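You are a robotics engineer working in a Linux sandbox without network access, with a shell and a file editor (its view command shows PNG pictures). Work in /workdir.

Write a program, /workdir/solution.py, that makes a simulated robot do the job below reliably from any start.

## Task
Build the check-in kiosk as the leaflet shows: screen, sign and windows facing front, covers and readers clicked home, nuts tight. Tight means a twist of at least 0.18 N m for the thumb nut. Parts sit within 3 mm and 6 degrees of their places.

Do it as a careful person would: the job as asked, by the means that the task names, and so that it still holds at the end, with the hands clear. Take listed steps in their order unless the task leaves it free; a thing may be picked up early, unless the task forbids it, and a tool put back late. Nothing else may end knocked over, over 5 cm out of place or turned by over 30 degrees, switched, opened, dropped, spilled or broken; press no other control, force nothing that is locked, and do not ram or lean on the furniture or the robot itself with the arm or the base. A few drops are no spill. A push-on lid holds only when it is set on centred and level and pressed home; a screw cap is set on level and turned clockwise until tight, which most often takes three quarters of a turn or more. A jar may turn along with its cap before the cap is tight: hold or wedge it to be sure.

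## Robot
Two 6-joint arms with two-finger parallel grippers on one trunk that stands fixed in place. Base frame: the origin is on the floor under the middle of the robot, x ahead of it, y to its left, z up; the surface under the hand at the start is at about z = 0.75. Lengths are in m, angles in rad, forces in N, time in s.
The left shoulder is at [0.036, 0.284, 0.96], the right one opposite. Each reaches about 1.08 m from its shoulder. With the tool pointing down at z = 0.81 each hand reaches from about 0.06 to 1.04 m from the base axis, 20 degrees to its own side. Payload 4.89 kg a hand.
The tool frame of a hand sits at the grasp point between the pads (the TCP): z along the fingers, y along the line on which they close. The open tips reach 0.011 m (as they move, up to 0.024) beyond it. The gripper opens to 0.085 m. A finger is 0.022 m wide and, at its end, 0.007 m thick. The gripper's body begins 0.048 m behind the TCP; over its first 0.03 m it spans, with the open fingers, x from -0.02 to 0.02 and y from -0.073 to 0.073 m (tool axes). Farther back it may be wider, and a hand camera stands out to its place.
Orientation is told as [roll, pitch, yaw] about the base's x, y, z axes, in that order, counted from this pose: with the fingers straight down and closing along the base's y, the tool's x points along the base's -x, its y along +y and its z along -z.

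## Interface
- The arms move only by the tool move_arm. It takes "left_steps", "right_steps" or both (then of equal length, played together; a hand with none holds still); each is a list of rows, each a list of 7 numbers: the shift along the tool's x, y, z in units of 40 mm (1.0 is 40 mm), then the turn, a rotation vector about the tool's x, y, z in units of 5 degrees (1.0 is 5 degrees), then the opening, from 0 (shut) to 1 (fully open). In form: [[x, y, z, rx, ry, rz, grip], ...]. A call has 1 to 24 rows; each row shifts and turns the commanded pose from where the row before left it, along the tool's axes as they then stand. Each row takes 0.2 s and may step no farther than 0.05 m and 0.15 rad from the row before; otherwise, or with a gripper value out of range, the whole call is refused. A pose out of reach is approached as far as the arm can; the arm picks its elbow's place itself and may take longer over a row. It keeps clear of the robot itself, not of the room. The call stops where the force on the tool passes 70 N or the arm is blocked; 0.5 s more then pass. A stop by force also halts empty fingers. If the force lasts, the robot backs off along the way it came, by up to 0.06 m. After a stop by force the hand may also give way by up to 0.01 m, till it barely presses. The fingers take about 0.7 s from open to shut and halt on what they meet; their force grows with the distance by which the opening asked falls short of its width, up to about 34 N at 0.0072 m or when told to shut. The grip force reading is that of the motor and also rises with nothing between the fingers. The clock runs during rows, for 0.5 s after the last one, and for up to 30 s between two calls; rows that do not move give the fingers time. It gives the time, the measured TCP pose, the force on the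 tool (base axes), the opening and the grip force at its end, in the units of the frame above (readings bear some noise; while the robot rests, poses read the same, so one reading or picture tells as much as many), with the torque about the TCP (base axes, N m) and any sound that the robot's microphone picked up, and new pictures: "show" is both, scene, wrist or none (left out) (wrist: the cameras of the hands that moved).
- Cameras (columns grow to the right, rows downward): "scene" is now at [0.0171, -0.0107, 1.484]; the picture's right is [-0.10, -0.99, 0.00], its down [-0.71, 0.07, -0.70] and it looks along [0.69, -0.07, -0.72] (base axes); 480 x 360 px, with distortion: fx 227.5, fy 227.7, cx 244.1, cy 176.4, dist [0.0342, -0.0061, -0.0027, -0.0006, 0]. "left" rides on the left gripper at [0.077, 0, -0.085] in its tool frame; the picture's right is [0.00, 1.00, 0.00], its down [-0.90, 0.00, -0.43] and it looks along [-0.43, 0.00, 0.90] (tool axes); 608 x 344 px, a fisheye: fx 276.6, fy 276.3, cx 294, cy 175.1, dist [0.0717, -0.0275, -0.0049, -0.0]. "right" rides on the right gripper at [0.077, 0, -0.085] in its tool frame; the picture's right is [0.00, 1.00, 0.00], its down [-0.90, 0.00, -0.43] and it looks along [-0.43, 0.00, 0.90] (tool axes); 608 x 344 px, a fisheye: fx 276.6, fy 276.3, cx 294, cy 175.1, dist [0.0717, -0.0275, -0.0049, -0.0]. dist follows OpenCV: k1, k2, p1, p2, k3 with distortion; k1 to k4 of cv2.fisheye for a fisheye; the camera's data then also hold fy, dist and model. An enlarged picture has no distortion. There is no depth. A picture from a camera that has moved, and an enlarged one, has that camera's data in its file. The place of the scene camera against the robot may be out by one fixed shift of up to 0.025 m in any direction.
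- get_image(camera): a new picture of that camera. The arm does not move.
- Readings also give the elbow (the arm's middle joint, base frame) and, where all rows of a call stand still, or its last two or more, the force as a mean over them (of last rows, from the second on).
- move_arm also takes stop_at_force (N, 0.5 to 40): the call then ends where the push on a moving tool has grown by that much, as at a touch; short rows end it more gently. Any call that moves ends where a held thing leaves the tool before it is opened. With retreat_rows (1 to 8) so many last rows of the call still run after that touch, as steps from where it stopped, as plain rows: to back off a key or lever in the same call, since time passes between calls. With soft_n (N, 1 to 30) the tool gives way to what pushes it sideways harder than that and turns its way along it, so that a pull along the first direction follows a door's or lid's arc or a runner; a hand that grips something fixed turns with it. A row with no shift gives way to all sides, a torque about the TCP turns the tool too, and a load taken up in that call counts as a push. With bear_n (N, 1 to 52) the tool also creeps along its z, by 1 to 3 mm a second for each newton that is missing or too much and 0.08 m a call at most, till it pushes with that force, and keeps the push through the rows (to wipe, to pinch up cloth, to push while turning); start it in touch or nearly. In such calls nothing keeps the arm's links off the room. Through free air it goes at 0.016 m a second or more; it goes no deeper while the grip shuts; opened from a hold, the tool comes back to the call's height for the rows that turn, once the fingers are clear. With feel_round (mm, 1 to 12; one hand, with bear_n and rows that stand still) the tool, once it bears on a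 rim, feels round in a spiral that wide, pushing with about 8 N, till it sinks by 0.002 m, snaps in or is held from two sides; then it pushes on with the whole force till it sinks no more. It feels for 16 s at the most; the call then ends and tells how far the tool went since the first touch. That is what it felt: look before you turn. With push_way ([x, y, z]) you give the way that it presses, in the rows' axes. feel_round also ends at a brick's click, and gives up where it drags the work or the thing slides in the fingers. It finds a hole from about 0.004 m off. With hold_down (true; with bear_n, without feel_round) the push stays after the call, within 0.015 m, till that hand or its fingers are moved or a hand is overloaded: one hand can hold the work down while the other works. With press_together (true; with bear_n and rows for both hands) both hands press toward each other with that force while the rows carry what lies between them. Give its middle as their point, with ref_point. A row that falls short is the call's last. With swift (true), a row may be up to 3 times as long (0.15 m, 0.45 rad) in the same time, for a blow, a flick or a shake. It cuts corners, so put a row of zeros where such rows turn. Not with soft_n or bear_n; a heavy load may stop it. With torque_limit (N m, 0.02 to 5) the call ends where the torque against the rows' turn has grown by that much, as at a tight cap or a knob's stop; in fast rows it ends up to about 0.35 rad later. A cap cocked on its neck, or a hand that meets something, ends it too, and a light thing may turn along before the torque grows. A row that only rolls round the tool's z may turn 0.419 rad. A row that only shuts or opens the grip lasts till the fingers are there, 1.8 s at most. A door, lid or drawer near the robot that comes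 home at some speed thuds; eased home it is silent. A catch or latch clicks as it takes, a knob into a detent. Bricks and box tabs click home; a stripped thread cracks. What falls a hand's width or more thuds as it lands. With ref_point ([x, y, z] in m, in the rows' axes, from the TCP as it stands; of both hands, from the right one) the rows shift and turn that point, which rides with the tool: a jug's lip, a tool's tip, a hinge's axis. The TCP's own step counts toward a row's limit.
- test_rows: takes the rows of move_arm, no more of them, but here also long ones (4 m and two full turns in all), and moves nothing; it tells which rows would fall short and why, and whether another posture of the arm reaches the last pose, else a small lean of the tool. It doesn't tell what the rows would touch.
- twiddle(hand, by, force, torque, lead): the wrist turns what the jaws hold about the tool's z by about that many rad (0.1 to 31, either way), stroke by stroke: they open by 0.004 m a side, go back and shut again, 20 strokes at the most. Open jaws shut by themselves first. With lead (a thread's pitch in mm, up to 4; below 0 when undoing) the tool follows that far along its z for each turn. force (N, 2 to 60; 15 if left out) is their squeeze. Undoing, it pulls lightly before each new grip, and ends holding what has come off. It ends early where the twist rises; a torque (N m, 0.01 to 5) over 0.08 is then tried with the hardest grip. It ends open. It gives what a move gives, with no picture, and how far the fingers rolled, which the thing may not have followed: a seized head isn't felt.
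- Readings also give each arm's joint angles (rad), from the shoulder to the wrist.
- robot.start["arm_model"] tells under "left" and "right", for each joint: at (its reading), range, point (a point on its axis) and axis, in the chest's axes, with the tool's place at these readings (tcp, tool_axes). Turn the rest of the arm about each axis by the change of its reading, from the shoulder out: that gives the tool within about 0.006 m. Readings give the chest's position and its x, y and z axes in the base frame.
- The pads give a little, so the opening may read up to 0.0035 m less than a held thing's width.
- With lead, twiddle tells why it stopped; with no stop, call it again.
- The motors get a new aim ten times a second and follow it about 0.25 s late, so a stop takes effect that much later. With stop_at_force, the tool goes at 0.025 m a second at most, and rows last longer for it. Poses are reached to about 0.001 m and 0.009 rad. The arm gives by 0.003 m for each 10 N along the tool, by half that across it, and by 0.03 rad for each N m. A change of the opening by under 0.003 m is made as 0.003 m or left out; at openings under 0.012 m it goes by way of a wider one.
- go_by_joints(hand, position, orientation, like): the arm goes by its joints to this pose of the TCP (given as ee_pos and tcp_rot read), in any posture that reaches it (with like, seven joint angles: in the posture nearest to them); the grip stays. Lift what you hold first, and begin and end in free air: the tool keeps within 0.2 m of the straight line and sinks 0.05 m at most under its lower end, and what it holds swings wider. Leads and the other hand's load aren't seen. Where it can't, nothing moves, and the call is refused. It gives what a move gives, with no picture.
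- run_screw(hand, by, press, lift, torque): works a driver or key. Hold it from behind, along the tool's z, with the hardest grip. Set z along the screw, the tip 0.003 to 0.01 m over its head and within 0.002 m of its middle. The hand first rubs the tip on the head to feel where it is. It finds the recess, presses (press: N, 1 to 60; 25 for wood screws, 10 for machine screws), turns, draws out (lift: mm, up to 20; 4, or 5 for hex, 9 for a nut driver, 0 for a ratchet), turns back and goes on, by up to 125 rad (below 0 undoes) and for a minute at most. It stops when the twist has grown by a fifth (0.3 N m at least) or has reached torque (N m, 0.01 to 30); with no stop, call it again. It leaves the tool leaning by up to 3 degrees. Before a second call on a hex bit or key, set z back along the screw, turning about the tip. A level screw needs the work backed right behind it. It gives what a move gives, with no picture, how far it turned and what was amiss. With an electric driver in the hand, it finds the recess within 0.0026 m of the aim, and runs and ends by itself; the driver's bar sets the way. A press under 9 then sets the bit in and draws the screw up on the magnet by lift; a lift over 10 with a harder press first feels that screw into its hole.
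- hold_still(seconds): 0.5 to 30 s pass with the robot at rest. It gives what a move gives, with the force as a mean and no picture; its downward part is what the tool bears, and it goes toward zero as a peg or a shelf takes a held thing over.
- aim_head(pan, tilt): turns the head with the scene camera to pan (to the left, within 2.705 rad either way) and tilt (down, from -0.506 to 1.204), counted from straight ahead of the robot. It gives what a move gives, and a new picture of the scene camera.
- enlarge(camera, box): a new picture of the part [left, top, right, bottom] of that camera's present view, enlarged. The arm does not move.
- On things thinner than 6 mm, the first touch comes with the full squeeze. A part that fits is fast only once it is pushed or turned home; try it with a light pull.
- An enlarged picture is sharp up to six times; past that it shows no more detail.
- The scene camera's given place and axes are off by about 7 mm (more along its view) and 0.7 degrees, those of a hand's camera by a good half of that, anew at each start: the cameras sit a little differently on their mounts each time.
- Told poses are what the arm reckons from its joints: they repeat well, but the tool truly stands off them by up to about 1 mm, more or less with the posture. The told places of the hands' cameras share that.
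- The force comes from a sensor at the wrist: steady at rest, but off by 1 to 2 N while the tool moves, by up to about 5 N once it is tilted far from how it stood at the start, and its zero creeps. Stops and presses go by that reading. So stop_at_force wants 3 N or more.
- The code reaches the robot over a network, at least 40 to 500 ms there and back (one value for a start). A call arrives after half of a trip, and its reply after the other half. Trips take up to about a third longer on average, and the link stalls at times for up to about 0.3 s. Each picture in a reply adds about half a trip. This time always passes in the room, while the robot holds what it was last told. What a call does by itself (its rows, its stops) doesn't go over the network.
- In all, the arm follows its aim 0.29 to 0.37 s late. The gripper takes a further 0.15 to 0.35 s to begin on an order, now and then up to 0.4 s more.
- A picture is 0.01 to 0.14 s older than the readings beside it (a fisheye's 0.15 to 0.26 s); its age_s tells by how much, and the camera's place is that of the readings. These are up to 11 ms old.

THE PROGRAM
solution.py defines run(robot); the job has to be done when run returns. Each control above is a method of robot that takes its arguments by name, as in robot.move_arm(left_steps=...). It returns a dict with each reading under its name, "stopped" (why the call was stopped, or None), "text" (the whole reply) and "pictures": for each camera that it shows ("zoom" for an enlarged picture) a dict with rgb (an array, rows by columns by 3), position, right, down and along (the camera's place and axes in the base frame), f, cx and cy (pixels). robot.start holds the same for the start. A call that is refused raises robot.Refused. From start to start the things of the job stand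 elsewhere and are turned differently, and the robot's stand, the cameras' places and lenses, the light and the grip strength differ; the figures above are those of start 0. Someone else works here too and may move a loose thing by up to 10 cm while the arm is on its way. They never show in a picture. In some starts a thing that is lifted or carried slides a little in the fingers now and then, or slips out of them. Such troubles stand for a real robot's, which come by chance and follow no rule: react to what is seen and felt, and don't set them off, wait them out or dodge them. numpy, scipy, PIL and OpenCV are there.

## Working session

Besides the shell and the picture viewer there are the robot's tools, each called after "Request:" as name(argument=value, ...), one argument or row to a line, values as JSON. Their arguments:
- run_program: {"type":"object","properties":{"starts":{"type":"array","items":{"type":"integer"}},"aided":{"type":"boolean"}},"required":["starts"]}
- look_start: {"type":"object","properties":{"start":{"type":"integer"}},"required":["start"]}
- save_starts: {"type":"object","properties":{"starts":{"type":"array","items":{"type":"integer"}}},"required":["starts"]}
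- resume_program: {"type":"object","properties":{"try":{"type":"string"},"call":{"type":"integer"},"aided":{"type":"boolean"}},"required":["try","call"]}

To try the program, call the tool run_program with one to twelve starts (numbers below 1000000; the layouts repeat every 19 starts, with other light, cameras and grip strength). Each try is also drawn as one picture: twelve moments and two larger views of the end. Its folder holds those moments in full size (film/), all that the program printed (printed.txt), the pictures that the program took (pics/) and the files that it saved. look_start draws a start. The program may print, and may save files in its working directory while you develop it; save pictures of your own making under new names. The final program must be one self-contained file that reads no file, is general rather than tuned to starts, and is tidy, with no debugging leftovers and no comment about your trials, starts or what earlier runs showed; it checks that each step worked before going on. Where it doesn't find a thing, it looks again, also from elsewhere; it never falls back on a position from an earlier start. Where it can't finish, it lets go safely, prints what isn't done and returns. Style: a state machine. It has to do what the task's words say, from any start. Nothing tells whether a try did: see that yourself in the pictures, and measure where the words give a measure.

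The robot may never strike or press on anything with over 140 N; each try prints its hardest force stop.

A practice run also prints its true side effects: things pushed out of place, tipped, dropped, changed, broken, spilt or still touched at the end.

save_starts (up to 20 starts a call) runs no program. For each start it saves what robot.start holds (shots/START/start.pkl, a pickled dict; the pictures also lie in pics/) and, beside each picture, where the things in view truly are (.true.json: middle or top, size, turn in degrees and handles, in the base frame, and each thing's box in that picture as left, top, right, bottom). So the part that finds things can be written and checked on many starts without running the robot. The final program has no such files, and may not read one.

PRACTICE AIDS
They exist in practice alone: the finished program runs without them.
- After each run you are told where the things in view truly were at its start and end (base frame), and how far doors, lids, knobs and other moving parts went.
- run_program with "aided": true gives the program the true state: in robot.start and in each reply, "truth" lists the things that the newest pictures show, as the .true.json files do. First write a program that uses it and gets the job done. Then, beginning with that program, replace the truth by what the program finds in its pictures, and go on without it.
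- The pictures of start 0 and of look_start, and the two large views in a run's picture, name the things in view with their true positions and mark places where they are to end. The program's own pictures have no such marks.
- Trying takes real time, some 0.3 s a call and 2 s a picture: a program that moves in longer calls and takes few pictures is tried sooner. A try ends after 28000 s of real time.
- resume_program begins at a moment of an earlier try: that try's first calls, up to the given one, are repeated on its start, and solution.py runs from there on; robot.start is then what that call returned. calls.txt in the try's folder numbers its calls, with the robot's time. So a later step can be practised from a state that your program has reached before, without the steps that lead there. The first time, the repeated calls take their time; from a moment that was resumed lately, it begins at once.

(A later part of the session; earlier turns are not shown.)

Request:
run_program(
  starts=[81,82,83,84,85,86],
  aided=true,
)

```text
start 81: the program ran to its end; ended at 2263 s after 888 calls; force stops 0; side effects: none; picture: runs/055_start81/film.png
truly, at the start (base frame, m): kiosk base middle [0.676, -0.044, 0.772], turned -91.0 degrees; ballast block middle [0.524, -0.084, 0.765], turned -35.0 degrees; ballast block middle [0.487, -0.228, 0.769], turned -85.0 degrees; power pack middle [0.591, -0.516, 0.769], turned -110.0 degrees; frame post middle [0.715, 0.358, 0.845], turned -90.0 degrees; frame post middle [0.715, 0.166, 0.845], turned -90.0 degrees; tablet sill middle [0.585, 0.231, 0.767], turned 92.0 degrees; check-in tablet middle [0.78, 0.262, 0.811], turned -90.0 degrees; frame rail middle [0.649, 0.234, 0.769], turned 82.0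 degrees; header sign middle [0.715, 0.262, 0.782], turned -90.0 degrees; label roll middle [0.649, -0.525, 0.764], turned -105.0 degrees; stylus holder middle [0.732, -0.218, 0.77], turned 40.0 degrees; stylus middle [0.767, -0.287, 0.806], turned -90.0 degrees; ballast cover middle [0.535, 0.262, 0.777], turned -90.0 degrees; thumb nut middle [0.543, -0.322, 0.766], turned -90.0 degrees; thumb nut middle [0.533, -0.384, 0.766], turned -60.0 degrees
truly, at the end (base frame, m): kiosk base middle [0.676, -0.044, 0.772], turned -91.0 degrees; ballast block middle [0.747, 0.024, 0.779], turned 88.0 degrees; ballast block middle [0.743, -0.116, 0.779], turned -91.0 degrees; frame post middle [0.674, -0.136, 0.85], turned -92.0 degrees; frame post middle [0.679, 0.048, 0.85], turned -92.0 degrees; tablet sill middle [0.677, -0.045, 0.8], turned 89.0 degrees; check-in tablet middle [0.676, -0.044, 0.86], turned -91.0 degrees; frame rail middle [0.677, -0.044, 0.924], turned -91.0 degrees; header sign middle [0.677, -0.044, 0.949], turned -91.0 degrees; stylus holder middle [0.608, -0.142, 0.784], turned -91.0 degrees; stylus middle [0.608, -0.143, 0.815], turned -58.0 degrees; ballast cover middle [0.744, -0.046, 0.782], turned -91.0 degrees; thumb nut middle [0.679, 0.048, 0.933], turned -24.0 degrees; thumb nut middle [0.674, -0.136, 0.933], turned 162.0 degrees; printer cover middle [0.613, 0.051, 0.784], turned -91.0 degrees; card reader middle [0.611, -0.021, 0.788], turned -91.0 degrees
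['266 post LO PL AP GR LI CA LO SE LO PL AP GR LI CA AL EN PR RE CH ', '449 thumb nut LO PL AP GR LI CA CA LA LO PL AP GR LI CA AL EN TI CH ', '504 thumb nut LO PL AP GR LI CA LO PL AP GR LI CA LA LO PL AP GR LI CA LA LO PL AP GR LI CA CA LA LO PL AP GR LI CA AL EN TI CH ', '601 sign LO PL AP GR LI CA AL EN BA AL EN PR RE CH ']
['drop ballas', 'drop post', 'aside thumb ', 'drop thumb ', 'aside thumb ', 'drop label '] ['695 MOVED label roll [0.625, -0.288, 0.773] from [0.649, -0.525, 0.764]']
END t=2263 real=2221 cpu=587

start 82: the program ran to its end; ended at 2559 s after 948 calls; force stops 0; side effects: none; picture: runs/055_start82/film.png
truly, at the start (base frame, m): kiosk base middle [0.58, -0.104, 0.772], turned -85.0 degrees; ballast block middle [0.6, -0.479, 0.774], turned 153.0 degrees; ballast block middle [0.573, -0.548, 0.771], turned 120.0 degrees; power pack middle [0.406, -0.511, 0.774], turned -9.0 degrees; frame post middle [0.615, 0.308, 0.845], turned -90.0 degrees; frame post middle [0.615, 0.116, 0.845], turned -90.0 degrees; tablet sill middle [0.51, 0.181, 0.767], turned 85.0 degrees; check-in tablet middle [0.68, 0.212, 0.811], turned -90.0 degrees; frame rail middle [0.553, 0.212, 0.769], turned -90.0 degrees; header sign middle [0.615, 0.212, 0.782], turned -90.0 degrees; label roll middle [0.527, -0.613, 0.764], turned -54.0 degrees; stylus holder middle [0.706, -0.341, 0.779], turned -65.0 degrees; stylus middle [0.672, -0.338, 0.806], turned -91.0 degrees; ballast cover middle [0.435, 0.212, 0.777], turned -90.0 degrees; thumb nut middle [0.447, -0.367, 0.766], turned -91.0 degrees; thumb nut middle [0.447, -0.458, 0.766], turned 5.0 degrees
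truly, at the end (base frame, m): kiosk base middle [0.58, -0.104, 0.772], turned -85.0 degrees; ballast block middle [0.642, -0.029, 0.779], turned -86.0 degrees; ballast block middle [0.653, -0.168, 0.779], turned -85.0 degrees; frame post middle [0.588, -0.195, 0.85], turned 95.0 degrees; frame post middle [0.572, -0.013, 0.85], turned -85.0 degrees; tablet sill middle [0.58, -0.104, 0.8], turned -85.0 degrees; check-in tablet middle [0.58, -0.104, 0.86], turned -85.0 degrees; frame rail middle [0.58, -0.104, 0.925], turned -85.0 degrees; header sign middle [0.58, -0.104, 0.949], turned -85.0 degrees; label roll middle [0.507, -0.016, 0.783], turned -11.0 degrees; stylus holder middle [0.523, -0.209, 0.784], turned 95.0 degrees; stylus middle [0.53, -0.249, 0.754], turned -95.0 degrees; ballast cover middle [0.648, -0.099, 0.782], turned -85.0 degrees; thumb nut middle [0.572, -0.013, 0.933], turned -64.0 degrees; thumb nut middle [0.588, -0.195, 0.934], turned 145.0 degrees; printer cover middle [0.507, -0.016, 0.784], turned -85.0 degrees
Not done: stylus
['131 ballast block LO PL AP GR LI CA CA LA LO PL AP GR LI CA AL EN PR RE CH ', '464 thumb nut LO PL AP GR LI CA CA LA LO PL AP GR LI CA AL EN TI CH ']
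['aside ballas', 'drop ballas', 'aside thumb ', 'drop orange', 'drop stylus'] []
END t=2559 real=2497 cpu=792

start 83: the program ran to its end; ended at 2327 s after 819 calls; force stops 0; side effects: none; picture: runs/055_start83/film.png
truly, at the start (base frame, m): kiosk base middle [0.612, -0.09, 0.772], turned -154.0 degrees; ballast block middle [0.431, -0.36, 0.77], turned 30.0 degrees; ballast block middle [0.615, -0.268, 0.765], turned 180.0 degrees; power pack middle [0.42, -0.522, 0.764], turned 81.0 degrees; frame post middle [0.67, 0.297, 0.845], turned -91.0 degrees; frame post middle [0.667, 0.106, 0.845], turned -91.0 degrees; tablet sill middle [0.554, 0.203, 0.767], turned -91.0 degrees; check-in tablet middle [0.734, 0.201, 0.811], turned -91.0 degrees; frame rail middle [0.607, 0.202, 0.769], turned -91.0 degrees; header sign middle [0.669, 0.201, 0.782], turned -91.0 degrees; label roll middle [0.561, -0.59, 0.764], turned 88.0 degrees; stylus holder middle [0.714, -0.449, 0.779], turned -130.0 degrees; stylus middle [0.717, -0.337, 0.806], turned -90.0 degrees; ballast cover middle [0.489, 0.204, 0.777], turned -91.0 degrees; thumb nut middle [0.5, -0.385, 0.766], turned -136.0 degrees; thumb nut middle [0.513, -0.453, 0.766], turned -172.0 degrees
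truly, at the end (base frame, m): kiosk base middle [0.612, -0.09, 0.772], turned -154.0 degrees; ballast block middle [0.579, -0.181, 0.779], turned 27.0 degrees; ballast block middle [0.705, -0.12, 0.779], turned -154.0 degrees; frame post middle [0.53, -0.13, 0.85], turned -154.0 degrees; frame post middle [0.694, -0.049, 0.85], turned 26.0 degrees; tablet sill middle [0.612, -0.089, 0.8], turned 26.0 degrees; check-in tablet middle [0.612, -0.09, 0.86], turned -154.0 degrees; frame rail middle [0.612, -0.09, 0.924], turned 26.0 degrees; header sign middle [0.612, -0.09, 0.949], turned -154.0 degrees; stylus holder middle [0.493, -0.074, 0.784], turned -154.0 degrees; stylus middle [0.493, -0.076, 0.815], turned 162.0 degrees; ballast cover middle [0.642, -0.151, 0.782], turned 26.0 degrees; thumb nut middle [0.694, -0.049, 0.933], turned -117.0 degrees; thumb nut middle [0.53, -0.13, 0.933], turned -103.0 degrees; printer cover middle [0.667, 0.011, 0.784], turned -154.0 degrees; card reader middle [0.603, -0.021, 0.788], turned -154.0 degrees
['148 ballast block LO PL AP GR LI CA CA LA LO PL AP GR LI CA AL EN PR RE CH ', '356 tablet LO PL AP GR LI CA CA LA LO PL AP GR LI CA AL TH PR RE CH ', '697 printer cover LO PL AP GR LI CA CA SE LO PL AP GR LI CA AL EN PR RE CH ', '767 stylus LO PL AP GR LI CA CA LA LO PL AP GR LI CA AL EN PR RE CH ']
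['136 OFF power pack [ 0.3  0.7 -0.1] tilt 0/180', 'aside ballas', '279 OFF post [-1.4 -0.2  2.4] tilt 0/0', 'aside tablet', 'aside stylus'] []
END t=2327 real=2210 cpu=559

start 84: the program ran to its end; ended at 2404 s after 846 calls; force stops 0; side effects: none; picture: runs/055_start84/film.png
truly, at the start (base frame, m): kiosk base middle [0.615, -0.027, 0.772], turned 25.0 degrees; ballast block middle [0.592, -0.219, 0.77], turned 78.0 degrees; ballast block middle [0.436, -0.211, 0.765], turned 163.0 degrees; power pack middle [0.461, -0.458, 0.774], turned -165.0 degrees; frame post middle [0.665, 0.358, 0.845], turned -90.0 degrees; frame post middle [0.665, 0.166, 0.845], turned -90.0 degrees; tablet sill middle [0.557, 0.288, 0.767], turned -97.0 degrees; check-in tablet middle [0.73, 0.262, 0.811], turned -90.0 degrees; frame rail middle [0.603, 0.262, 0.769], turned -90.0 degrees; header sign middle [0.665, 0.262, 0.782], turned -90.0 degrees; label roll middle [0.566, -0.476, 0.773], turned -65.0 degrees; stylus holder middle [0.754, -0.225, 0.77], turned 152.0 degrees; stylus middle [0.717, -0.287, 0.806], turned -90.0 degrees; ballast cover middle [0.485, 0.262, 0.777], turned -90.0 degrees; thumb nut middle [0.493, -0.322, 0.766], turned -90.0 degrees; thumb nut middle [0.493, -0.402, 0.766], turned -90.0 degrees
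truly, at the end (base frame, m): kiosk base middle [0.615, -0.027, 0.772], turned 25.0 degrees; ballast block middle [0.65, 0.063, 0.779], turned 25.0 degrees; ballast block middle [0.523, 0.005, 0.779], turned -156.0 degrees; frame post middle [0.699, 0.011, 0.85], turned -156.0 degrees; frame post middle [0.532, -0.066, 0.85], turned -156.0 degrees; tablet sill middle [0.615, -0.027, 0.8], turned 25.0 degrees; check-in tablet middle [0.615, -0.027, 0.86], turned 25.0 degrees; frame rail middle [0.614, -0.028, 0.924], turned 25.0 degrees; header sign middle [0.615, -0.028, 0.949], turned 25.0 degrees; stylus holder middle [0.734, -0.045, 0.784], turned 24.0 degrees; stylus middle [0.734, -0.045, 0.815], turned 20.0 degrees; ballast cover middle [0.587, 0.034, 0.782], turned 25.0 degrees; thumb nut middle [0.532, -0.066, 0.933], turned -87.0 degrees; thumb nut middle [0.699, 0.011, 0.933], turned -82.0 degrees; printer cover middle [0.557, -0.127, 0.784], turned 25.0 degrees; card reader middle [0.623, -0.096, 0.788], turned 24.0 degrees
['235 post LO PL AP GR LI CA LO SE LO PL AP GR LI CA CA LA LO PL AP GR LI CA AL EN PR RE CH ', '663 orange reader LO PL AP GR LI CA LA LO PL AP GR LI CA LA LO PL AP GR LI CA AL EN PR RE CH ', '733 blue reader LO PL AP GR LI CA CA LA LO PL AP GR LI CA AL EN PR RE CH ']
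['drop ballas', 'drop post', 'aside post', 'drop post', '358 OFF post [ 0.1 -0.5  2.5] tilt 0/1', '430 OFF tablet [ 1.4 -1.9  1. ] tilt 0/1', 'drop thumb ', 'aside blue r'] []
END t=2404 real=2230 cpu=586

start 85: the program ran to its end; ended at 2303 s after 831 calls; force stops 0; side effects: none; picture: runs/055_start85/film.png
truly, at the start (base frame, m): kiosk base middle [0.707, -0.161, 0.772], turned -102.0 degrees; ballast block middle [0.522, -0.152, 0.765], turned 51.0 degrees; ballast block middle [0.651, -0.665, 0.765], turned 15.0 degrees; power pack middle [0.476, -0.457, 0.765], turned 98.0 degrees; frame post middle [0.715, 0.258, 0.845], turned -90.0 degrees; frame post middle [0.715, 0.066, 0.845], turned -90.0 degrees; tablet sill middle [0.6, 0.162, 0.767], turned -90.0 degrees; check-in tablet middle [0.78, 0.162, 0.811], turned -90.0 degrees; frame rail middle [0.653, 0.162, 0.769], turned -90.0 degrees; header sign middle [0.715, 0.162, 0.782], turned -90.0 degrees; label roll middle [0.485, -0.376, 0.764], turned -107.0 degrees; stylus holder middle [0.786, -0.421, 0.779], turned -57.0 degrees; stylus middle [0.767, -0.387, 0.806], turned -90.0 degrees; ballast cover middle [0.535, 0.162, 0.777], turned -90.0 degrees; thumb nut middle [0.543, -0.422, 0.766], turned -90.0 degrees; thumb nut middle [0.543, -0.502, 0.766], turned -90.0 degrees
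truly, at the end (base frame, m): kiosk base middle [0.707, -0.161, 0.772], turned -102.0 degrees; ballast block middle [0.788, -0.107, 0.779], turned 77.0 degrees; ballast block middle [0.759, -0.244, 0.779], turned 78.0 degrees; power pack middle [0.773, -0.176, 0.779], turned -102.0 degrees; frame post middle [0.687, -0.251, 0.85], turned -103.0 degrees; frame post middle [0.726, -0.071, 0.85], turned -102.0 degrees; tablet sill middle [0.707, -0.161, 0.8], turned 78.0 degrees; check-in tablet middle [0.707, -0.161, 0.86], turned -102.0 degrees; frame rail middle [0.707, -0.162, 0.924], turned -102.0 degrees; header sign middle [0.707, -0.161, 0.949], turned -102.0 degrees; label roll middle [0.662, -0.055, 0.783], turned -98.0 degrees; stylus holder middle [0.621, -0.244, 0.784], turned 168.0 degrees; stylus middle [0.622, -0.244, 0.815], turned -88.0 degrees; ballast cover middle [0.773, -0.175, 0.782], turned 78.0 degrees; thumb nut middle [0.726, -0.071, 0.933], turned -75.0 degrees; thumb nut middle [0.687, -0.251, 0.933], turned 28.0 degrees
['100 power pack LO PL AP GR LI CA CA SE LO PL AP GR LI CA LA LO PL AP GR LI CA AL EN PR RE CH ', '239 ballast cover LO PL LO PL AP GR LI CA CA LA LO PL AP GR LI CA CA LO PL AP GR LI CA AL EN PR RE CH ', '519 thumb nut LO PL AP GR LI CA CA LA LO PL AP GR LI CA AL EN TI CH ', '715 blue reader LO PL AP GR LI CA CA LO PL AP GR LI CA AL EN PR RE CH ']
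['aside ballas', 'aside thumb '] ['116 MOVED power pack [0.623, -0.294, 0.764] from [0.476, -0.457, 0.765]']
END t=2302 real=2075 cpu=476

start 86: the program ran to its end; ended at 2434 s after 850 calls; force stops 0; side effects: none; picture: runs/055_start86/film.png
truly, at the start (base frame, m): kiosk base middle [0.595, -0.075, 0.772], turned -104.0 degrees; ballast block middle [0.427, -0.509, 0.774], turned 156.0 degrees; ballast block middle [0.405, -0.227, 0.765], turned -160.0 degrees; power pack middle [0.602, -0.502, 0.774], turned 59.0 degrees; frame post middle [0.615, 0.308, 0.845], turned -90.0 degrees; frame post middle [0.615, 0.116, 0.845], turned -90.0 degrees; tablet sill middle [0.5, 0.212, 0.767], turned -90.0 degrees; check-in tablet middle [0.68, 0.212, 0.811], turned -90.0 degrees; frame rail middle [0.553, 0.212, 0.769], turned -90.0 degrees; header sign middle [0.615, 0.212, 0.782], turned -90.0 degrees; label roll middle [0.527, -0.522, 0.773], turned 22.0 degrees; stylus holder middle [0.834, -0.41, 0.77], turned -161.0 degrees; stylus middle [0.667, -0.337, 0.806], turned -90.0 degrees; ballast cover middle [0.435, 0.212, 0.777], turned -90.0 degrees; thumb nut middle [0.443, -0.372, 0.766], turned -90.0 degrees; thumb nut middle [0.461, -0.444, 0.766], turned -145.0 degrees
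truly, at the end (base frame, m): kiosk base middle [0.595, -0.075, 0.772], turned -104.0 degrees; ballast block middle [0.645, -0.159, 0.779], turned 76.0 degrees; ballast block middle [0.678, -0.023, 0.779], turned 76.0 degrees; power pack middle [0.662, -0.091, 0.779], turned 77.0 degrees; frame post middle [0.574, -0.164, 0.85], turned 76.0 degrees; frame post middle [0.617, 0.014, 0.85], turned -104.0 degrees; tablet sill middle [0.595, -0.075, 0.8], turned -104.0 degrees; check-in tablet middle [0.595, -0.075, 0.86], turned -103.0 degrees; frame rail middle [0.595, -0.075, 0.924], turned -103.0 degrees; header sign middle [0.596, -0.075, 0.949], turned -103.0 degrees; label roll middle [0.554, 0.032, 0.783], turned 36.0 degrees; stylus holder middle [0.508, -0.157, 0.784], turned 166.0 degrees; stylus middle [0.507, -0.155, 0.816], turned -48.0 degrees; ballast cover middle [0.661, -0.091, 0.782], turned -104.0 degrees; thumb nut middle [0.617, 0.014, 0.933], turned -112.0 degrees; thumb nut middle [0.574, -0.164, 0.933], turned -116.0 degrees
['132 ballast block LO PL AP GR LI CA CA SE LO PL AP GR LI CA CA LA LO PL AP GR LI CA AL EN PR RE CH ', '207 ballast block LO PL AP GR LI LO PL AP GR LI CA CA LA LO PL AP GR LI CA AL EN PR RE CH ', '665 orange reader LO PL AP GR LI CA LA LO PL AP GR LI CA LA LO PL AP GR LI CA AL EN PR RE CH ']
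['aside ballas', 'aside ballas', 'drop sill', '544 OFF thumb nut [ 2.1  0.3 -1.9] tilt 0/1', 'drop sign', 'drop stylus'] ['148 MOVED ballast block [0.576, -0.087, 0.779] from [0.405, -0.227, 0.765]']
END t=2433 real=2031 cpu=399
```

```bash
cd /workdir; ls; ps aux --sort=-%mem | head -5; df -h . | tail -1; wc -l src/*.py; awk '/==== stylus t/{f=1} f' runs/055_start82/log.txt | cut -c1-260 | head -120
```

```text
__pycache__
build.sh
dev
dev.sh
mont.py
pics
runs
shots
show.py
solution.py
src
start0
v
USER       PID %CPU %MEM    VSZ   RSS TTY      STAT START   TIME COMMAND
root         1  0.6  0.3  67380 14880 ?        S<Ll Dec24   7:38 /process_api --firecracker-init --addr 0.0.0.0:2024 --max-ws-buffer-size 32768 --block-local-connections --log-vsock-port 5002 --control-vsock-port 5001 --listen-vsock-port 2024 --tcp-readiness-only --auth-required
agent    19853  0.0  0.1   7112  4236 ?        R    07:36   0:00 ps aux --sort=-%mem
agent      445  0.0  0.0   6124  3636 ?        Ss   Dec24   0:01 bash /dev/fd/3
/dev/vda        252G   55G   27G  67% /
   258 src/a_geom.py
   247 src/b_models.py
   482 src/c_vision.py
   171 src/d_arm.py
   142 src/e_bench.py
   465 src/f_plan.py
   656 src/g_task.py
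  2421 total
731 NEXT ==== stylus t=2008 real=1945 cpu=465
731 LOOK [ 0.2  0.2 -1.2] [ -0.7  -0.6 -12. ]
736 PLAN right cost 0.6 w 9 tilt 7 7 final True
736 APPROACH [ 0.  -0.3  0.1] [ 0.  -0.  15.1]
739 GRASP 
742 LIFT 
    #745 move  h=nan F=[ 0.1 -2.1 -0.2] M=[0.2  0.   0.05] w=29.3  thud
    DROPPED at [ 0.533 -0.223  1.045]
743 CARRY 
746 LOOK 
751 SEARCH found [ 0.529 -0.25   0.756] up [0.324 0.946 0.018]
763 LOOK [ 0.  -0.  -1.6] [18.7 -2.7  0.1]
767 PLAN 
767 PUSH 
767 SEARCH found [ 0.53  -0.25   0.756] up [0.189 0.982 0.005]
799 LOOK [ 0.5 -0.2 -1.4] [10.8 -1.2  0. ]
804 PLAN 
804 PUSH 
804 SEARCH found [ 0.529 -0.25   0.756] up [-0.358  0.934  0.   ]
870 LOOK [ 0.2  0.1 -1.7] [-20.9   1.7   0. ]
875 PLAN 
875 PUSH 
875 SEARCH found [ 0.53  -0.25   0.756] up [-0.034  0.999 -0.002]
941 LOOK [-0.1 -0.3 -1.1] [-1.9  0.3 -0. ]
946 PLAN 
946 PUSH 
946 SEARCH 
946 GIVE_UP 
946 FINISH 
```

```bash
cd /workdir; cat dev/t27.py; cat /tmp/bash_jobs.1000/661805d1e1c7/stdout | tail -30; cat /tmp/bash_jobs.1000/661805d1e1c7/stderr | tail; cat build.sh dev.sh
```

```text
exec(open('/workdir/dev/ld.py').read())
job,st=S_('054_start76',509);b,th=job.bench,job.thing;arms=(job.arm,job.arm.other);kind=th.kind;others=b.obstacles(th)
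for y in (31,26,20,14,0,-14,-20,-26,-32,-38):
    row=''
    for x in (-110,-90,-62,-50,-40,0,40):
        T=b.base@pose(np.array([x,y,14.2])*MM)
        if kind.shape.solids.at(T).clearance(others)<-MM: row+='   x  ';continue
        row+=' %5.1f'%Stop(kind,T,others).easiest(arms)
    print(y,row,flush=True)
31    inf   inf   inf   inf   inf   inf   inf
26    x     x     inf   inf   inf   inf   inf
20    x     x     inf   inf   inf   inf   inf
14    x     x     inf   inf   inf   inf   inf
0    x     x     inf   inf   inf   inf   inf
-14    x     x     inf   inf   inf   inf   inf
-20    x     x     5.0   5.0   4.3   2.9   2.9
-26    x     x     2.3   2.3   2.3   2.2   2.2
cat /workdir/src/*.py > /workdir/solution.py
cd /workdir; cat src/*.py dev/dbg.py > solution.py; echo "$1" >> solution.py; python -m py_compile solution.py
```

```bash
cd /workdir; cat src/f_plan.py
```

```text
# ---------------------------------------------------------------- planning grasps and moves

STEEPEST = np.radians(62)
RISE = 0.045
MARGIN = 0.025
BACK_OFF = 0.06
MAKESHIFT = 1.5
RUN_UP = 0.004
LOW_THINGS = TABLE + 0.075
WAYS_OUT = [0.008 * unit(way) for way in itertools.product((0, -1, 1), (0, -1, 1), (1, 0)) if any(way)]


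def way_up(tool):
    """The direction nearest to straight up in which a thing slides out from between the pads."""
    return unit(Z - tool[2, 1] * tool[:3, 1])


@functools.cache
def grasps(kind):
    """Tool poses in the part's own frame, with the width between the pads and how poor the hold is."""
    pad = np.mgrid[-10:11:2, 0:1, -36:0:2].reshape(3, -1).T * MM
    solids, seen, found = kind.shape.solids, set(), []
    for (along, height, axis, width, makeshift), sign in itertools.product(kind.grips, (1, -1)):
        y, width, centre = sign * axis, width * MM, np.array([along, 0, height]) * MM
        palm, holds = hand_boxes(width + 6 * MM), []
        for degrees in np.arange(0, 360, 15 if along else 7.5):
            z = rot(y * np.radians(degrees)) @ (Y if axis[2] else -Z)
            axes = np.c_[np.cross(y, z), y, z]
            twins = {tuple(np.round(S @ pose(centre, axes), 3).ravel() + 0) for S in kind.same}
            if twins & seen:
                continue
            seen |= twins
            for aside, bite in itertools.product((0, -5, 5, -10, 10, -16, 16), (13, 9, 5, 3, 2, -1, -4)):
                tips = pose(centre + axes @ (aside * MM, 0, bite * MM), axes)
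                touching = min(kind.holds(apply(tips, pad + side * (width / 2 - 1.5 * MM))).sum() for side in (Y, -Y))
                tool = tips @ pose(-tip_reach(width) * Z)
                if touching > 12 and palm.at(tool).clearance(solids, 0.01) > 2 * MM:
                    holds.append((touching, tool, width, 25 / touching + 0.03 * abs(aside) + MAKESHIFT * makeshift))
        enough = min(28, 0.35 * max((hold[0] for hold in holds), default=0))
        found += [hold[1:] for hold in holds if hold[0] >= enough]
    return tuple(np.array(column) for column in zip(*found))


class Stop:
    """One end of a move: a pose of the part, and what it costs each hand to hold it there.

    The hand comes and goes along the way up; it needs that much rise, opens by that much, and keeps above the floor.
    """

    def __init__(self, kind, T, obstacles, rise=RISE, opening=0.012, steepest=STEEPEST, poorest=np.inf, floor=TABLE):
        self.kind, self.pose, self.rise, self.opening = kind, T, rise, opening
        self.obstacles = obstacles
        tools, self.widths, self.poorness = grasps(kind)
        self.tools = T @ kind.same[:, None] @ tools
        tilt = np.arccos(np.clip(-self.tools[..., 2, 2], -1, 1))
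        level = np.abs(self.tools[..., 2, 1]) < 0.72
        x, y, z, height = np.moveaxis(self.tools[..., 2, :], -1, 0)
        tips = height + z * tip_reach(self.widths + opening) - 0.011 * np.abs(x) - self.widths / 2 * np.abs(y)
        usable = (tilt <= steepest) & level & (self.poorness < poorest) & (tips > floor + 0.5 * MM)
        self.tilt_cost = np.where(usable, 0.8 * tilt + tilt ** 2, np.inf)
        self.least = self.tilt_cost.min(0)
        self.known = {}

    def rule_out(self, fumbles):
        """Drops the tool poses that are much like two of those that have failed."""
        y, z, place = (self.tools[..., :3, k] for k in (1, 2, 3))
        failures = sum((np.abs(y @ T[:3, 1]) > 0.9) & (z @ T[:3, 2] > 0.95) & (norm(place - T[:3, 3], axis=2) < 0.02)
                       for T in fumbles)
        self.tilt_cost = np.where(failures > 1, np.inf, self.tilt_cost)
        self.least = self.tilt_cost.min(0)

    def hold(self, arm, n):
        """The cost of holding the part here with grasp n, and the tool's pose for it."""
        if (arm, n) not in self.known:
            options = []
            for s in np.flatnonzero(np.isfinite(self.tilt_cost[:, n])):
                tool = self.tools[s, n]
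                ends = [arm.joints(T) for T in (tool, shifted(tool, way_up(tool) * self.rise))]
                if all(joints and abs(joints["roll"]) < ROLL_LIMIT for joints in ends):
                    strain = 8 * max(max(joints["stretch"] for joints in ends) - 0.77, 0)
                    options.append((self.tilt_cost[s, n] + strain + 0.02 * ends[0]["roll"] ** 2, s))
            best = (np.inf, None)
            for cost, s in sorted(options):
                if cost < best[0]:
                    cost += self._crowding(arm, self.tools[s, n], self.widths[n])
                    best = min(best, (cost, self.tools[s, n]), key=lambda entry: entry[0])
            self.known[arm, n] = best
        return self.known[arm, n]

    def choices(self, arm):
        """The best hold of each sort, as its cost, its grasp and the tool's pose in the part's frame."""
        best, lengthwise = {}, self.kind.shape.size.argmax()
        for n in np.argsort(self.poorness + self.least)[:np.isfinite(self.least).sum()]:
            tool = grasps(self.kind)[0][n]
            sort = (*np.round(2 * tool[:3, 1:3].ravel()), round(tool[lengthwise, 3] / 0.012))
            if sort not in best:
                cost, tool = self.hold(arm, n)
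                if tool is not None:
                    best[sort] = cost + self.poorness[n], n, inv(self.pose) @ tool
        return list(best.values())

    def easiest(self, arms):
        """Works out what each grasp truly costs at the least; gives that of the best one."""
        for n in np.flatnonzero(np.isfinite(self.least)):
            self.least[n] = min(self.hold(arm, n)[0] for arm in arms)
        return (self.least + self.poorness).min()

    def _crowding(self, arm, tool, width):
        """What it costs that the hand comes close to other things on its way in; infinite if too close."""
        hand = hand_boxes(width + self.opening)
        tips = np.arange(len(hand)) < 8
        room = 0.01
        for height in np.arange(0, self.rise, 0.012):
            boxes = hand.at(shifted(tool, way_up(tool) * height))
            room = min(room, boxes[~tips].clearance(self.obstacles, 0.01),
                       boxes[tips].clearance(self.obstacles, 0.01) + 3 * MM)
            if room < 4 * MM:
                return np.inf
        if arm.link_boxes(tool).clearance(self.obstacles + arm.other.body(arm.other.parked)) < 0.01:
            return np.inf
        return 0.8 * (1 - room / 0.01) ** 2 / 0.36


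class Move:
    """One hand's carrying of a part from one stop to another; in a sequel the other hand takes it on."""

    def __init__(self, cost, arm, n, start, end, sequel=None):
        self.cost, self.arm, self.n, self.start, self.end, self.sequel = cost, arm, n, start, end, sequel
        self.width = start.widths[n]
        self.pick, self.put = start.hold(arm, n)[1], end.hold(arm, n)[1]


def best_move(start, end, arms, patience=1500):
    """The cheapest move between two stops among so many of the most promising grasps, or None."""
    poorness = start.poorness
    bounds = poorness + start.least + end.least
    best = None
    for n in np.argsort(bounds)[:patience]:
        for arm, reluctance in zip(arms, (0, 0.25)):
            limit = best.cost - 0.02 if best else np.inf
            if bounds[n] >= limit:
                return best
            if bounds[n] + reluctance >= limit:
                continue
            cost = poorness[n] + reluctance + end.hold(arm, n)[0]
            if cost + start.least[n] < limit and cost + start.hold(arm, n)[0] < limit:
                best = Move(cost + start.hold(arm, n)[0], arm, n, start, end)
    return best


def backed_off(tool, by=BACK_OFF):
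    return tool @ pose(-by * Z)


def share(shape, tools, widths):
    """Whether two hands can hold a part together like this, and each let go of it and draw back."""
    if not 0.8 < angle(tools[0][:3, 2], tools[1][:3, 2]) < 2.7:
        return False
    for (own, width), (other, its_width) in itertools.permutations(zip(tools, widths)):
        hand, holding = hand_boxes(width + 0.016), hand_boxes(its_width).at(other)
        for by in np.linspace(0, BACK_OFF, 5):
            leaving = hand.at(backed_off(own, by))
            if leaving.clearance(holding, 0.01) < 7 * MM or leaving.clearance(shape.solids, 0.01) < 3 * MM:
                return False
    return True


def meeting(shape, arms, tools, obstacles, base):
    """The cost and the part's pose where two hands that share it like this come together most easily."""
    down, across = unit(tools[0][:3, 2] + tools[1][:3, 2]), unit(tools[0][:3, 2] - tools[1][:3, 2])
    inward = Y * arms[0].mirror[1]
    level = np.c_[np.cross(-Z, inward), inward, -Z] @ np.c_[np.cross(down, across), across, down].T
    options = []
    for x, y, z, yaw, lean, tip in itertools.product((-0.06, -0.12), (0, -0.19, 0.19), (0.14, 0.22, 0.3),
                                                     (0, -0.6, 0.6), (0, -0.4), (0, -0.35, 0.35)):
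        axes = rot(Z * yaw) @ rot(Y * lean) @ rot(X * tip) @ level
        cost = (abs(yaw) + abs(lean) + abs(tip)) / 3 + 2 * (z - x - 0.2)
        options.append((cost, pose(base[:3, 3] + (x, y, z) - axes @ shape.mid, axes)))
    for cost, T in sorted(options, key=lambda option: option[0]):
        ends = [(arm, T @ tool) for arm, tool in zip(arms, tools)]
        if all(arm.reaches(at, -0.2) and arm.reaches(backed_off(at), -0.2) for arm, at in ends):
            bodies = [arm.body(at, FULL_OPEN) for arm, at in ends]
            room = [(bodies[0] + bodies[1] + shape.solids.at(T)).clearance(obstacles, 0.05)]
            room += [arm.link_boxes(at).clearance(body, 0.05) for (arm, at), body in zip(ends, bodies[::-1])]
            if min(room) > 0.04:
                return cost, T
    return np.inf, None


def best_handover(start, end, arms, base):
    """Two moves that meet in the air, where one hand takes the part from the other."""
    kind, pairs, best = start.kind, [], None
    for giver, reluctance in zip(arms, (0, 0.25)):
        for (cost, n, give), (more, m, take) in itertools.product(start.choices(giver), end.choices(giver.other)):
            pairs += [(cost + 2 * more + reluctance, giver, n, m, (give, S @ take)) for S in kind.same]
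    for cost, giver, n, m, tools in sorted(pairs, key=lambda pair: pair[0]):
        if best and cost > best.cost - 0.4:
            break
        if share(kind.shape, tools, start.widths[[n, m]]):
            more, T = meeting(kind.shape, (giver, giver.other), tools, start.obstacles, base)
            if cost + more < (best.cost if best else np.inf):
                air = Stop(kind, T, start.obstacles, rise=0)
                air.known = {(giver, n): (0, T @ tools[0]), (giver.other, m): (0, T @ tools[1])}
                best = Move(cost + more, giver, n, start, air, Move(0, giver.other, m, air, end))
    return best


def free_spots(bench, thing):
    """Places on the boards with room round them, the roomiest and nearest first."""
    standing = bench.obstacles(thing).above(TABLE + BOARD + 4 * MM)
    grid = np.mgrid[-75:76:15, -105:106:15, 20:21].reshape(3, -1).T * MM
    spots = []
    for board in bench.boards:
        points = apply(board.pose, grid)
        room = np.minimum(-standing.depth(points).max(1), 0.11)
        merit = room - 0.05 * norm(points - thing.middle, axis=1)
        for _ in range(2):
            k = merit.argmax()
            spots.append((merit[k], (*points[k, :2], 0)))
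            merit[norm(points - points[k], axis=1) < 0.06] = -1
    return [spot for _, spot in sorted(spots, reverse=True)]


def layovers(bench, thing):
    """For each free spot, the stops at which the part can be set down there."""
    kind, others = thing.kind, bench.obstacles(thing)
    for spot in free_spots(bench, thing):
        poses = [shifted(turned(Z, yaw) @ kind.resting(R, TABLE + BOARD), spot)
                 for R in kind.layings() for yaw in range(0, 360, 45)]
        yield [Stop(kind, T, others, floor=TABLE + BOARD) for T in poses
               if kind.shape.solids.at(shifted(T, 0.01 * Z)).clearance(others) > 0.008]


def best_layover(start, end, arms, spots):
    """The first move of the shortest chain that leads to the end by way of the stops at one of these spots."""
    for stops in spots:
        firsts = [move for stop in stops if (move := best_move(start, stop, arms, 150))]
        ahead, patience = {end: 0}, 150
        while firsts and ahead:
            onward = {stop: [move.cost + rest for later, rest in ahead.items()
                             if (move := best_move(stop, later, arms, patience))] for stop in stops}
            ahead, patience = {stop: min(costs) for stop, costs in onward.items() if costs}, 30
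            if routes := [move for move in firsts if move.end in ahead]:
                return min(routes, key=lambda move: move.cost + ahead[move.end])
            stops = [stop for stop in stops if stop not in ahead]
    return None


def best_detour(start, end, arms, spots, base):
    """A move to one of these spots, from which the part can go on from hand to hand."""
    moves = (best_move(start, stop, arms, 150) for stops in spots for stop in stops[::2])
    return next((move for move in moves if move and best_handover(move.end, end, arms, base)), None)


def seat(bench, thing, place, shift=0 * Z):
    """The stop at which a part is fitted, with the kiosk where it is or so far from there."""
    base = shifted(bench.base, shift)
    others = bench.obstacles(thing, kiosk=False) + bench.kiosk.solids.at(base)
    return Stop(thing.kind, base @ place.pose, others, place.depth + 0.025, 0.007,
                0.02 if thing.kind is NUT else STEEPEST, MAKESHIFT)


def plan_move(bench, thing, goal, arms):
    """The next move toward the goal, and whether it is the last: straight there, or to where it is gripped anew."""
    kind, others = thing.kind, bench.obstacles(thing)
    half_in = norm((thing.middle - apply(goal.pose, kind.shape.mid))[:2]) < 0.01
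    start = Stop(kind, thing.pose, others, max(RISE, goal.rise * half_in), 0.007 if half_in else 0.012)
    start.rule_out(thing.fumbles)
    direct = best_move(start, goal, arms, 500)
    if not direct and goal.easiest(arms) + start.easiest(arms) == np.inf:
        return None, False
    if direct := direct or best_move(start, goal, arms):
        return direct, True
    return (best_layover(start, goal, arms, layovers(bench, thing))
            or best_handover(start, goal, arms, bench.base)
            or best_detour(start, goal, arms, layovers(bench, thing), bench.base)), False


def plan_aside(bench, thing, move, held):
    """A move that takes the part, held as it now is, back or to a free spot: on one of its sides, if it can be."""
    arm, kind, others = move.arm, thing.kind, bench.obstacles(thing)
    depth = (hand_boxes(move.width) + kind.shape.solids.at(held)).corners()[:, 2].max()
    tools = []
    for stops in [[move.start] * bool(move.start.rise), *layovers(bench, thing)]:
        tools += sorted((T for stop in stops for T in stop.pose @ kind.same @ inv(held)), key=lambda T: T[2, 2])
    tools += [pose(spot + Z * (TABLE + BOARD + depth + 2 * MM), turn @ FINGERS_DOWN)
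              for spot in free_spots(bench, thing) for turn in QUARTER_TURNS]
    for tool in tools:
        if (angle(tool[:3, 2], -Z) <= STEEPEST and arm.reaches(tool) and arm.reaches(shifted(tool, RISE * Z))
                and abs(tool[2, 1]) < 0.72 and arm.body(tool, move.width + 0.012).clearance(others) > 0):
            stop = Stop(kind, tool @ held, others, max(move.start.rise, RISE))
            stop.known[arm, move.n] = 0, tool
            return Move(0, arm, move.n, move.start, stop)
    return move


def free_shifts(bench, thing):
    """Shifts of a part over the table that at most graze other things."""
    boxes, standing = thing.boxes, bench.beside(thing)
    tightest = min(boxes.clearance(standing), 2 * MM) - MM
    length = unit(thing.pose[:3, thing.kind.shape.size.argmax()] * (1, 1, 0) + MM * X)
    for way in (rot(Z * k * np.pi / 8) @ length for k in range(16)):
        if any(way @ jam > 0.9 for jam in thing.jams):
            continue
        for far in np.arange(0.01, 0.15, 0.01):
            safe = bench.inland(thing.middle + way * far) > min(bench.inland(thing.middle), 0.01)
            if not safe or boxes.at(pose(way * far)).clearance(standing) < tightest - 0.03 * far:
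                break
            yield way * far


def pushes(bench, thing):
    """Shifts of a hemmed-in part or of a neighbour, those first that make most room for a grip on it."""
    flat = Stop(thing.kind, levelled(thing.kind.shape, thing.pose), Boxes(), steepest=0.6)
    holds = np.argwhere(np.isfinite(flat.tilt_cost))
    hands = [hand_boxes(flat.widths[n] + 0.016).at(flat.tools[s, n]) for s, n in holds[::len(holds) // 60 + 1]]

    def freedom(mover, shift):
        before, mover.pose = mover.pose, shifted(mover.pose, shift)
        others, mover.pose = bench.beside(thing), before
        return sum(hand.at(pose(shift * (mover is thing))).clearance(others, 0.01) > 4 * MM for hand in hands)

    now, found = freedom(thing, 0 * Z), []
    for mover in [thing] + bench.neighbours(thing):
        for shift in free_shifts(bench, mover):
            gain = freedom(mover, shift) - now
            found += [(np.sqrt(gain / len(hands)) - 2 * norm(shift), mover, shift)] if gain > 0 else []
    return [entry[1:] for entry in sorted(found, key=lambda entry: -entry[0])]


def fingers_behind(boxes, points, shift, arms, others, riders=Boxes()):
    """A hand, and its pose with the shut fingers just behind the boxes, to push them through one of these points.

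    The riders move along with the boxes.
    """
    hand, way = hand_boxes(0), unit(shift)
    stroke = [(by, others + riders) for by in np.linspace(RISE * Z, 0 * Z, 3)]
    stroke += [(by, others) for by in np.linspace(0 * Z, shift + RUN_UP * way, 8)]
    leans = [0 * Z] + [axis * lean for lean in (0.4, -0.4, 0.7, -0.7) for axis in (np.cross(Z, way), way)]
    for lean, point, turn in itertools.product(leans, points, QUARTER_TURNS):
        axes = rot(lean) @ np.c_[way, np.cross(way, Z), -Z] @ turn
        first = pose(point, axes) @ pose(-tip_reach(0) * Z)
        while (room := hand.at(first).clearance(boxes)) < RUN_UP:
            first = shifted(first, way * min(room - RUN_UP, -MM))
        for arm in arms:
            poses = ((shifted(first, by), obstacles) for by, obstacles in stroke)
            if all(arm.reaches(T, -0.1) and arm.body(T, 0).clearance(obstacles) > MM for T, obstacles in poses):
                return arm, first
    return None


def plan_push(bench, thing, arms):
    """The part to push, its shift, the hand for it and where that hand begins."""
    for mover, shift in pushes(bench, thing)[:80]:
        heights = mover.boxes.corners()[:, 2]
        points = [(*mover.middle[:2], z) + aside * MM * np.cross(Z, unit(shift)) for aside in (0, 3, -3)
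                  for z in (heights.min() + 2.5 * MM, mover.middle[2] - 4 * MM, heights.max() - 7 * MM)]
        if found := fingers_behind(mover.boxes, points, shift, arms, bench.obstacles(mover)):
            return mover, shift, *found
    return None


def plan_drag(bench, thing, place, arms):
    """A short shift of the kiosk that brings a place within reach, the hand for it and where that hand begins."""
    kiosk, plate, others = bench.kiosk.solids.at(bench.base), BASE.body.at(bench.base), bench.obstacles(kiosk=False)
    options = []
    for turn, far in itertools.product(QUARTER_TURNS, (0.025, 0.04)):
        shift = bench.base[:3, :3] @ turn @ X * far
        if kiosk.at(pose(shift)).clearance(others.above(TABLE + MM)) > 2 * MM:
            cost = seat(bench, thing, place, shift).easiest(arms)
            options += [(cost, shift)] * bool(cost < np.inf)
    for _, shift in sorted(options, key=lambda option: option[0]):
        if found := fingers_behind(plate, plate.mid + [0 * Z, 2 * MM * Z], shift, arms, others, kiosk):
            return shift, *found
    return None


def plan_path(arm, goal, obstacles, load):
    """Corners of a free way from where the hand is to the goal: out of the crowd, across, and in."""
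    hand = hand_boxes(arm.width) + load
    obstacles += arm.other.body()

    def room(T):
        return (hand.at(T) + arm.link_boxes(T)).clearance(obstacles) if arm.reaches(T, 0.05) else -1

    def way_out(T, toward):
        corners, last = [T], None
        for _ in range(25):
            if room(T) > MARGIN and hand.at(T).corners()[:, 2].min() > LOW_THINGS:
                break
            way = max(WAYS_OUT, key=lambda way: room(shifted(T, way)) + way @ (0.25 * Z + 0.1 * toward))
            T = shifted(T, way)
            corners, last = corners[:len(corners) - (way is last)] + [T], way
        return corners

    def raised(T, height, least):
        T = shifted(T, Z * (height - T[2, 3]))
        toward = unit((arm.shoulder - T[:3, 3]) * (1, 1, 0))
        for pull in np.arange(least, 0.25, 0.01):
            if arm.reaches(shifted(T, toward * pull)):
                break
        return shifted(T, toward * pull)

    inward = unit((arm.shoulder - arm.tool[:3, 3]) * (1, 1, 0))
    eased = (shifted(arm.tool, inward * pull) @ turned(Z, roll) for pull in (0, 0.01, 0.03) for roll in (0, 8, -8))
    first = next((T for T in eased if arm.reaches(T, 0.05)), arm.tool)
    ahead = unit((goal[:3, 3] - first[:3, 3]) * (1, 1, 0)) * bool(len(load))
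    out, back = way_out(first, ahead), way_out(goal, -ahead)[::-1]
    start, end = out[-1], back[0]
    heights = np.arange(max(start[2, 3], end[2, 3]), 1.24, 0.025)
    routes = [[]] + [[raised(start, height, 0), raised(end, height, 0)] for height in heights]
    routes += [[raised(start, height, 0), raised(start, height, pull), raised(end, height, pull),
                raised(end, height, 0)] for pull in (0.06, 0.14) for height in heights]
    for margin, route in itertools.product((0.8 * MARGIN, 0.3 * MARGIN), routes):
        legs = (arm.line(A, B, 0.015) for A, B in zip([start] + route, route + [end]))
        if all(room(T) > margin for leg in legs for T in leg):
            return out[np.allclose(first, arm.tool):] + route + back
    return None


def viewpoints(arm, target, sides, obstacles):
    """Free tool poses whose camera sees the target from these sides, in their order."""
    hand, now = hand_boxes(FULL_OPEN), arm.joints(arm.tool)
    ray = CAMERA[:3, :3] @ (0, -np.sin(0.2), np.cos(0.2))
    obstacles += arm.other.body()
    for side, distance in itertools.product(sides, (0.23, 0.3, 0.37)):
        eye, options = target + side * distance, []
        for yaw in np.radians(np.arange(0, 360, 30)):
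            axes = rot(Z * yaw) @ FINGERS_DOWN
            axes = rot(swing(axes @ ray, -side)) @ axes
            T = pose(eye - axes @ CAMERA[:3, 3], axes)
            if arm.reaches(T, -0.1):
                roll = arm.joints(T)["roll"] - (now["roll"] if now else 0)
                options.append((angle(axes[:, 2], -Z) + 0.15 * abs(roll), T))
        for cost, T in sorted(options, key=lambda option: option[0]):
            if cost < 1.3 and (hand.at(T) + arm.link_boxes(T)).clearance(obstacles, 0.04) > 0.03:
                yield T
                break


def open_sides(arm, target, radius, side, obstacles):
    """Directions from the target that nothing screens: that side first, then ever nearer to overhead."""
    easiest = unit(unit((arm.shoulder - target) * (1, 1, 0)) * 0.4 + Z)
    screens = obstacles[obstacles.depth(target[None])[0] < -radius / 4]
    sides = (unit(unit(side) * (1 - blend) + easiest * blend) for blend in (0, 0.25, 0.5, 0.75))
    return [side for side in sides if not screens.hide(target[None], target + 0.25 * side).any()] + [easiest]


def telling_sides(shape, T, tool, screens):
    """Directions from a held part, those first from which a second camera tells best how it has slid."""
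    middle, (x, y, z) = apply(T, shape.mid), tool[:3, :3].T

    def knowledge(eye):
        points, along, _ = shape.outline(apply(inv(T), eye))
        points, along = apply(T, points), along @ T[:3, :3].T
        way = unit(np.cross(along, points - eye))
        J = np.c_[way @ x, way @ z, np.cross(points - middle, way) @ y * 2 / norm(shape.size)]
        J = J[~screens.hide(points, eye).any(1)]
        return J.T @ J

    own = knowledge(apply(tool, CAMERA[:3, 3]))
    sides = [unit(rot(Z * k * np.pi / 8) @ X + rise * Z) for k in range(16) for rise in (0.45, 0.8, 1.3)]
    return sorted(sides, key=lambda side: -np.linalg.eigvalsh(0.3 * own + knowledge(middle + 0.27 * side))[0])
```

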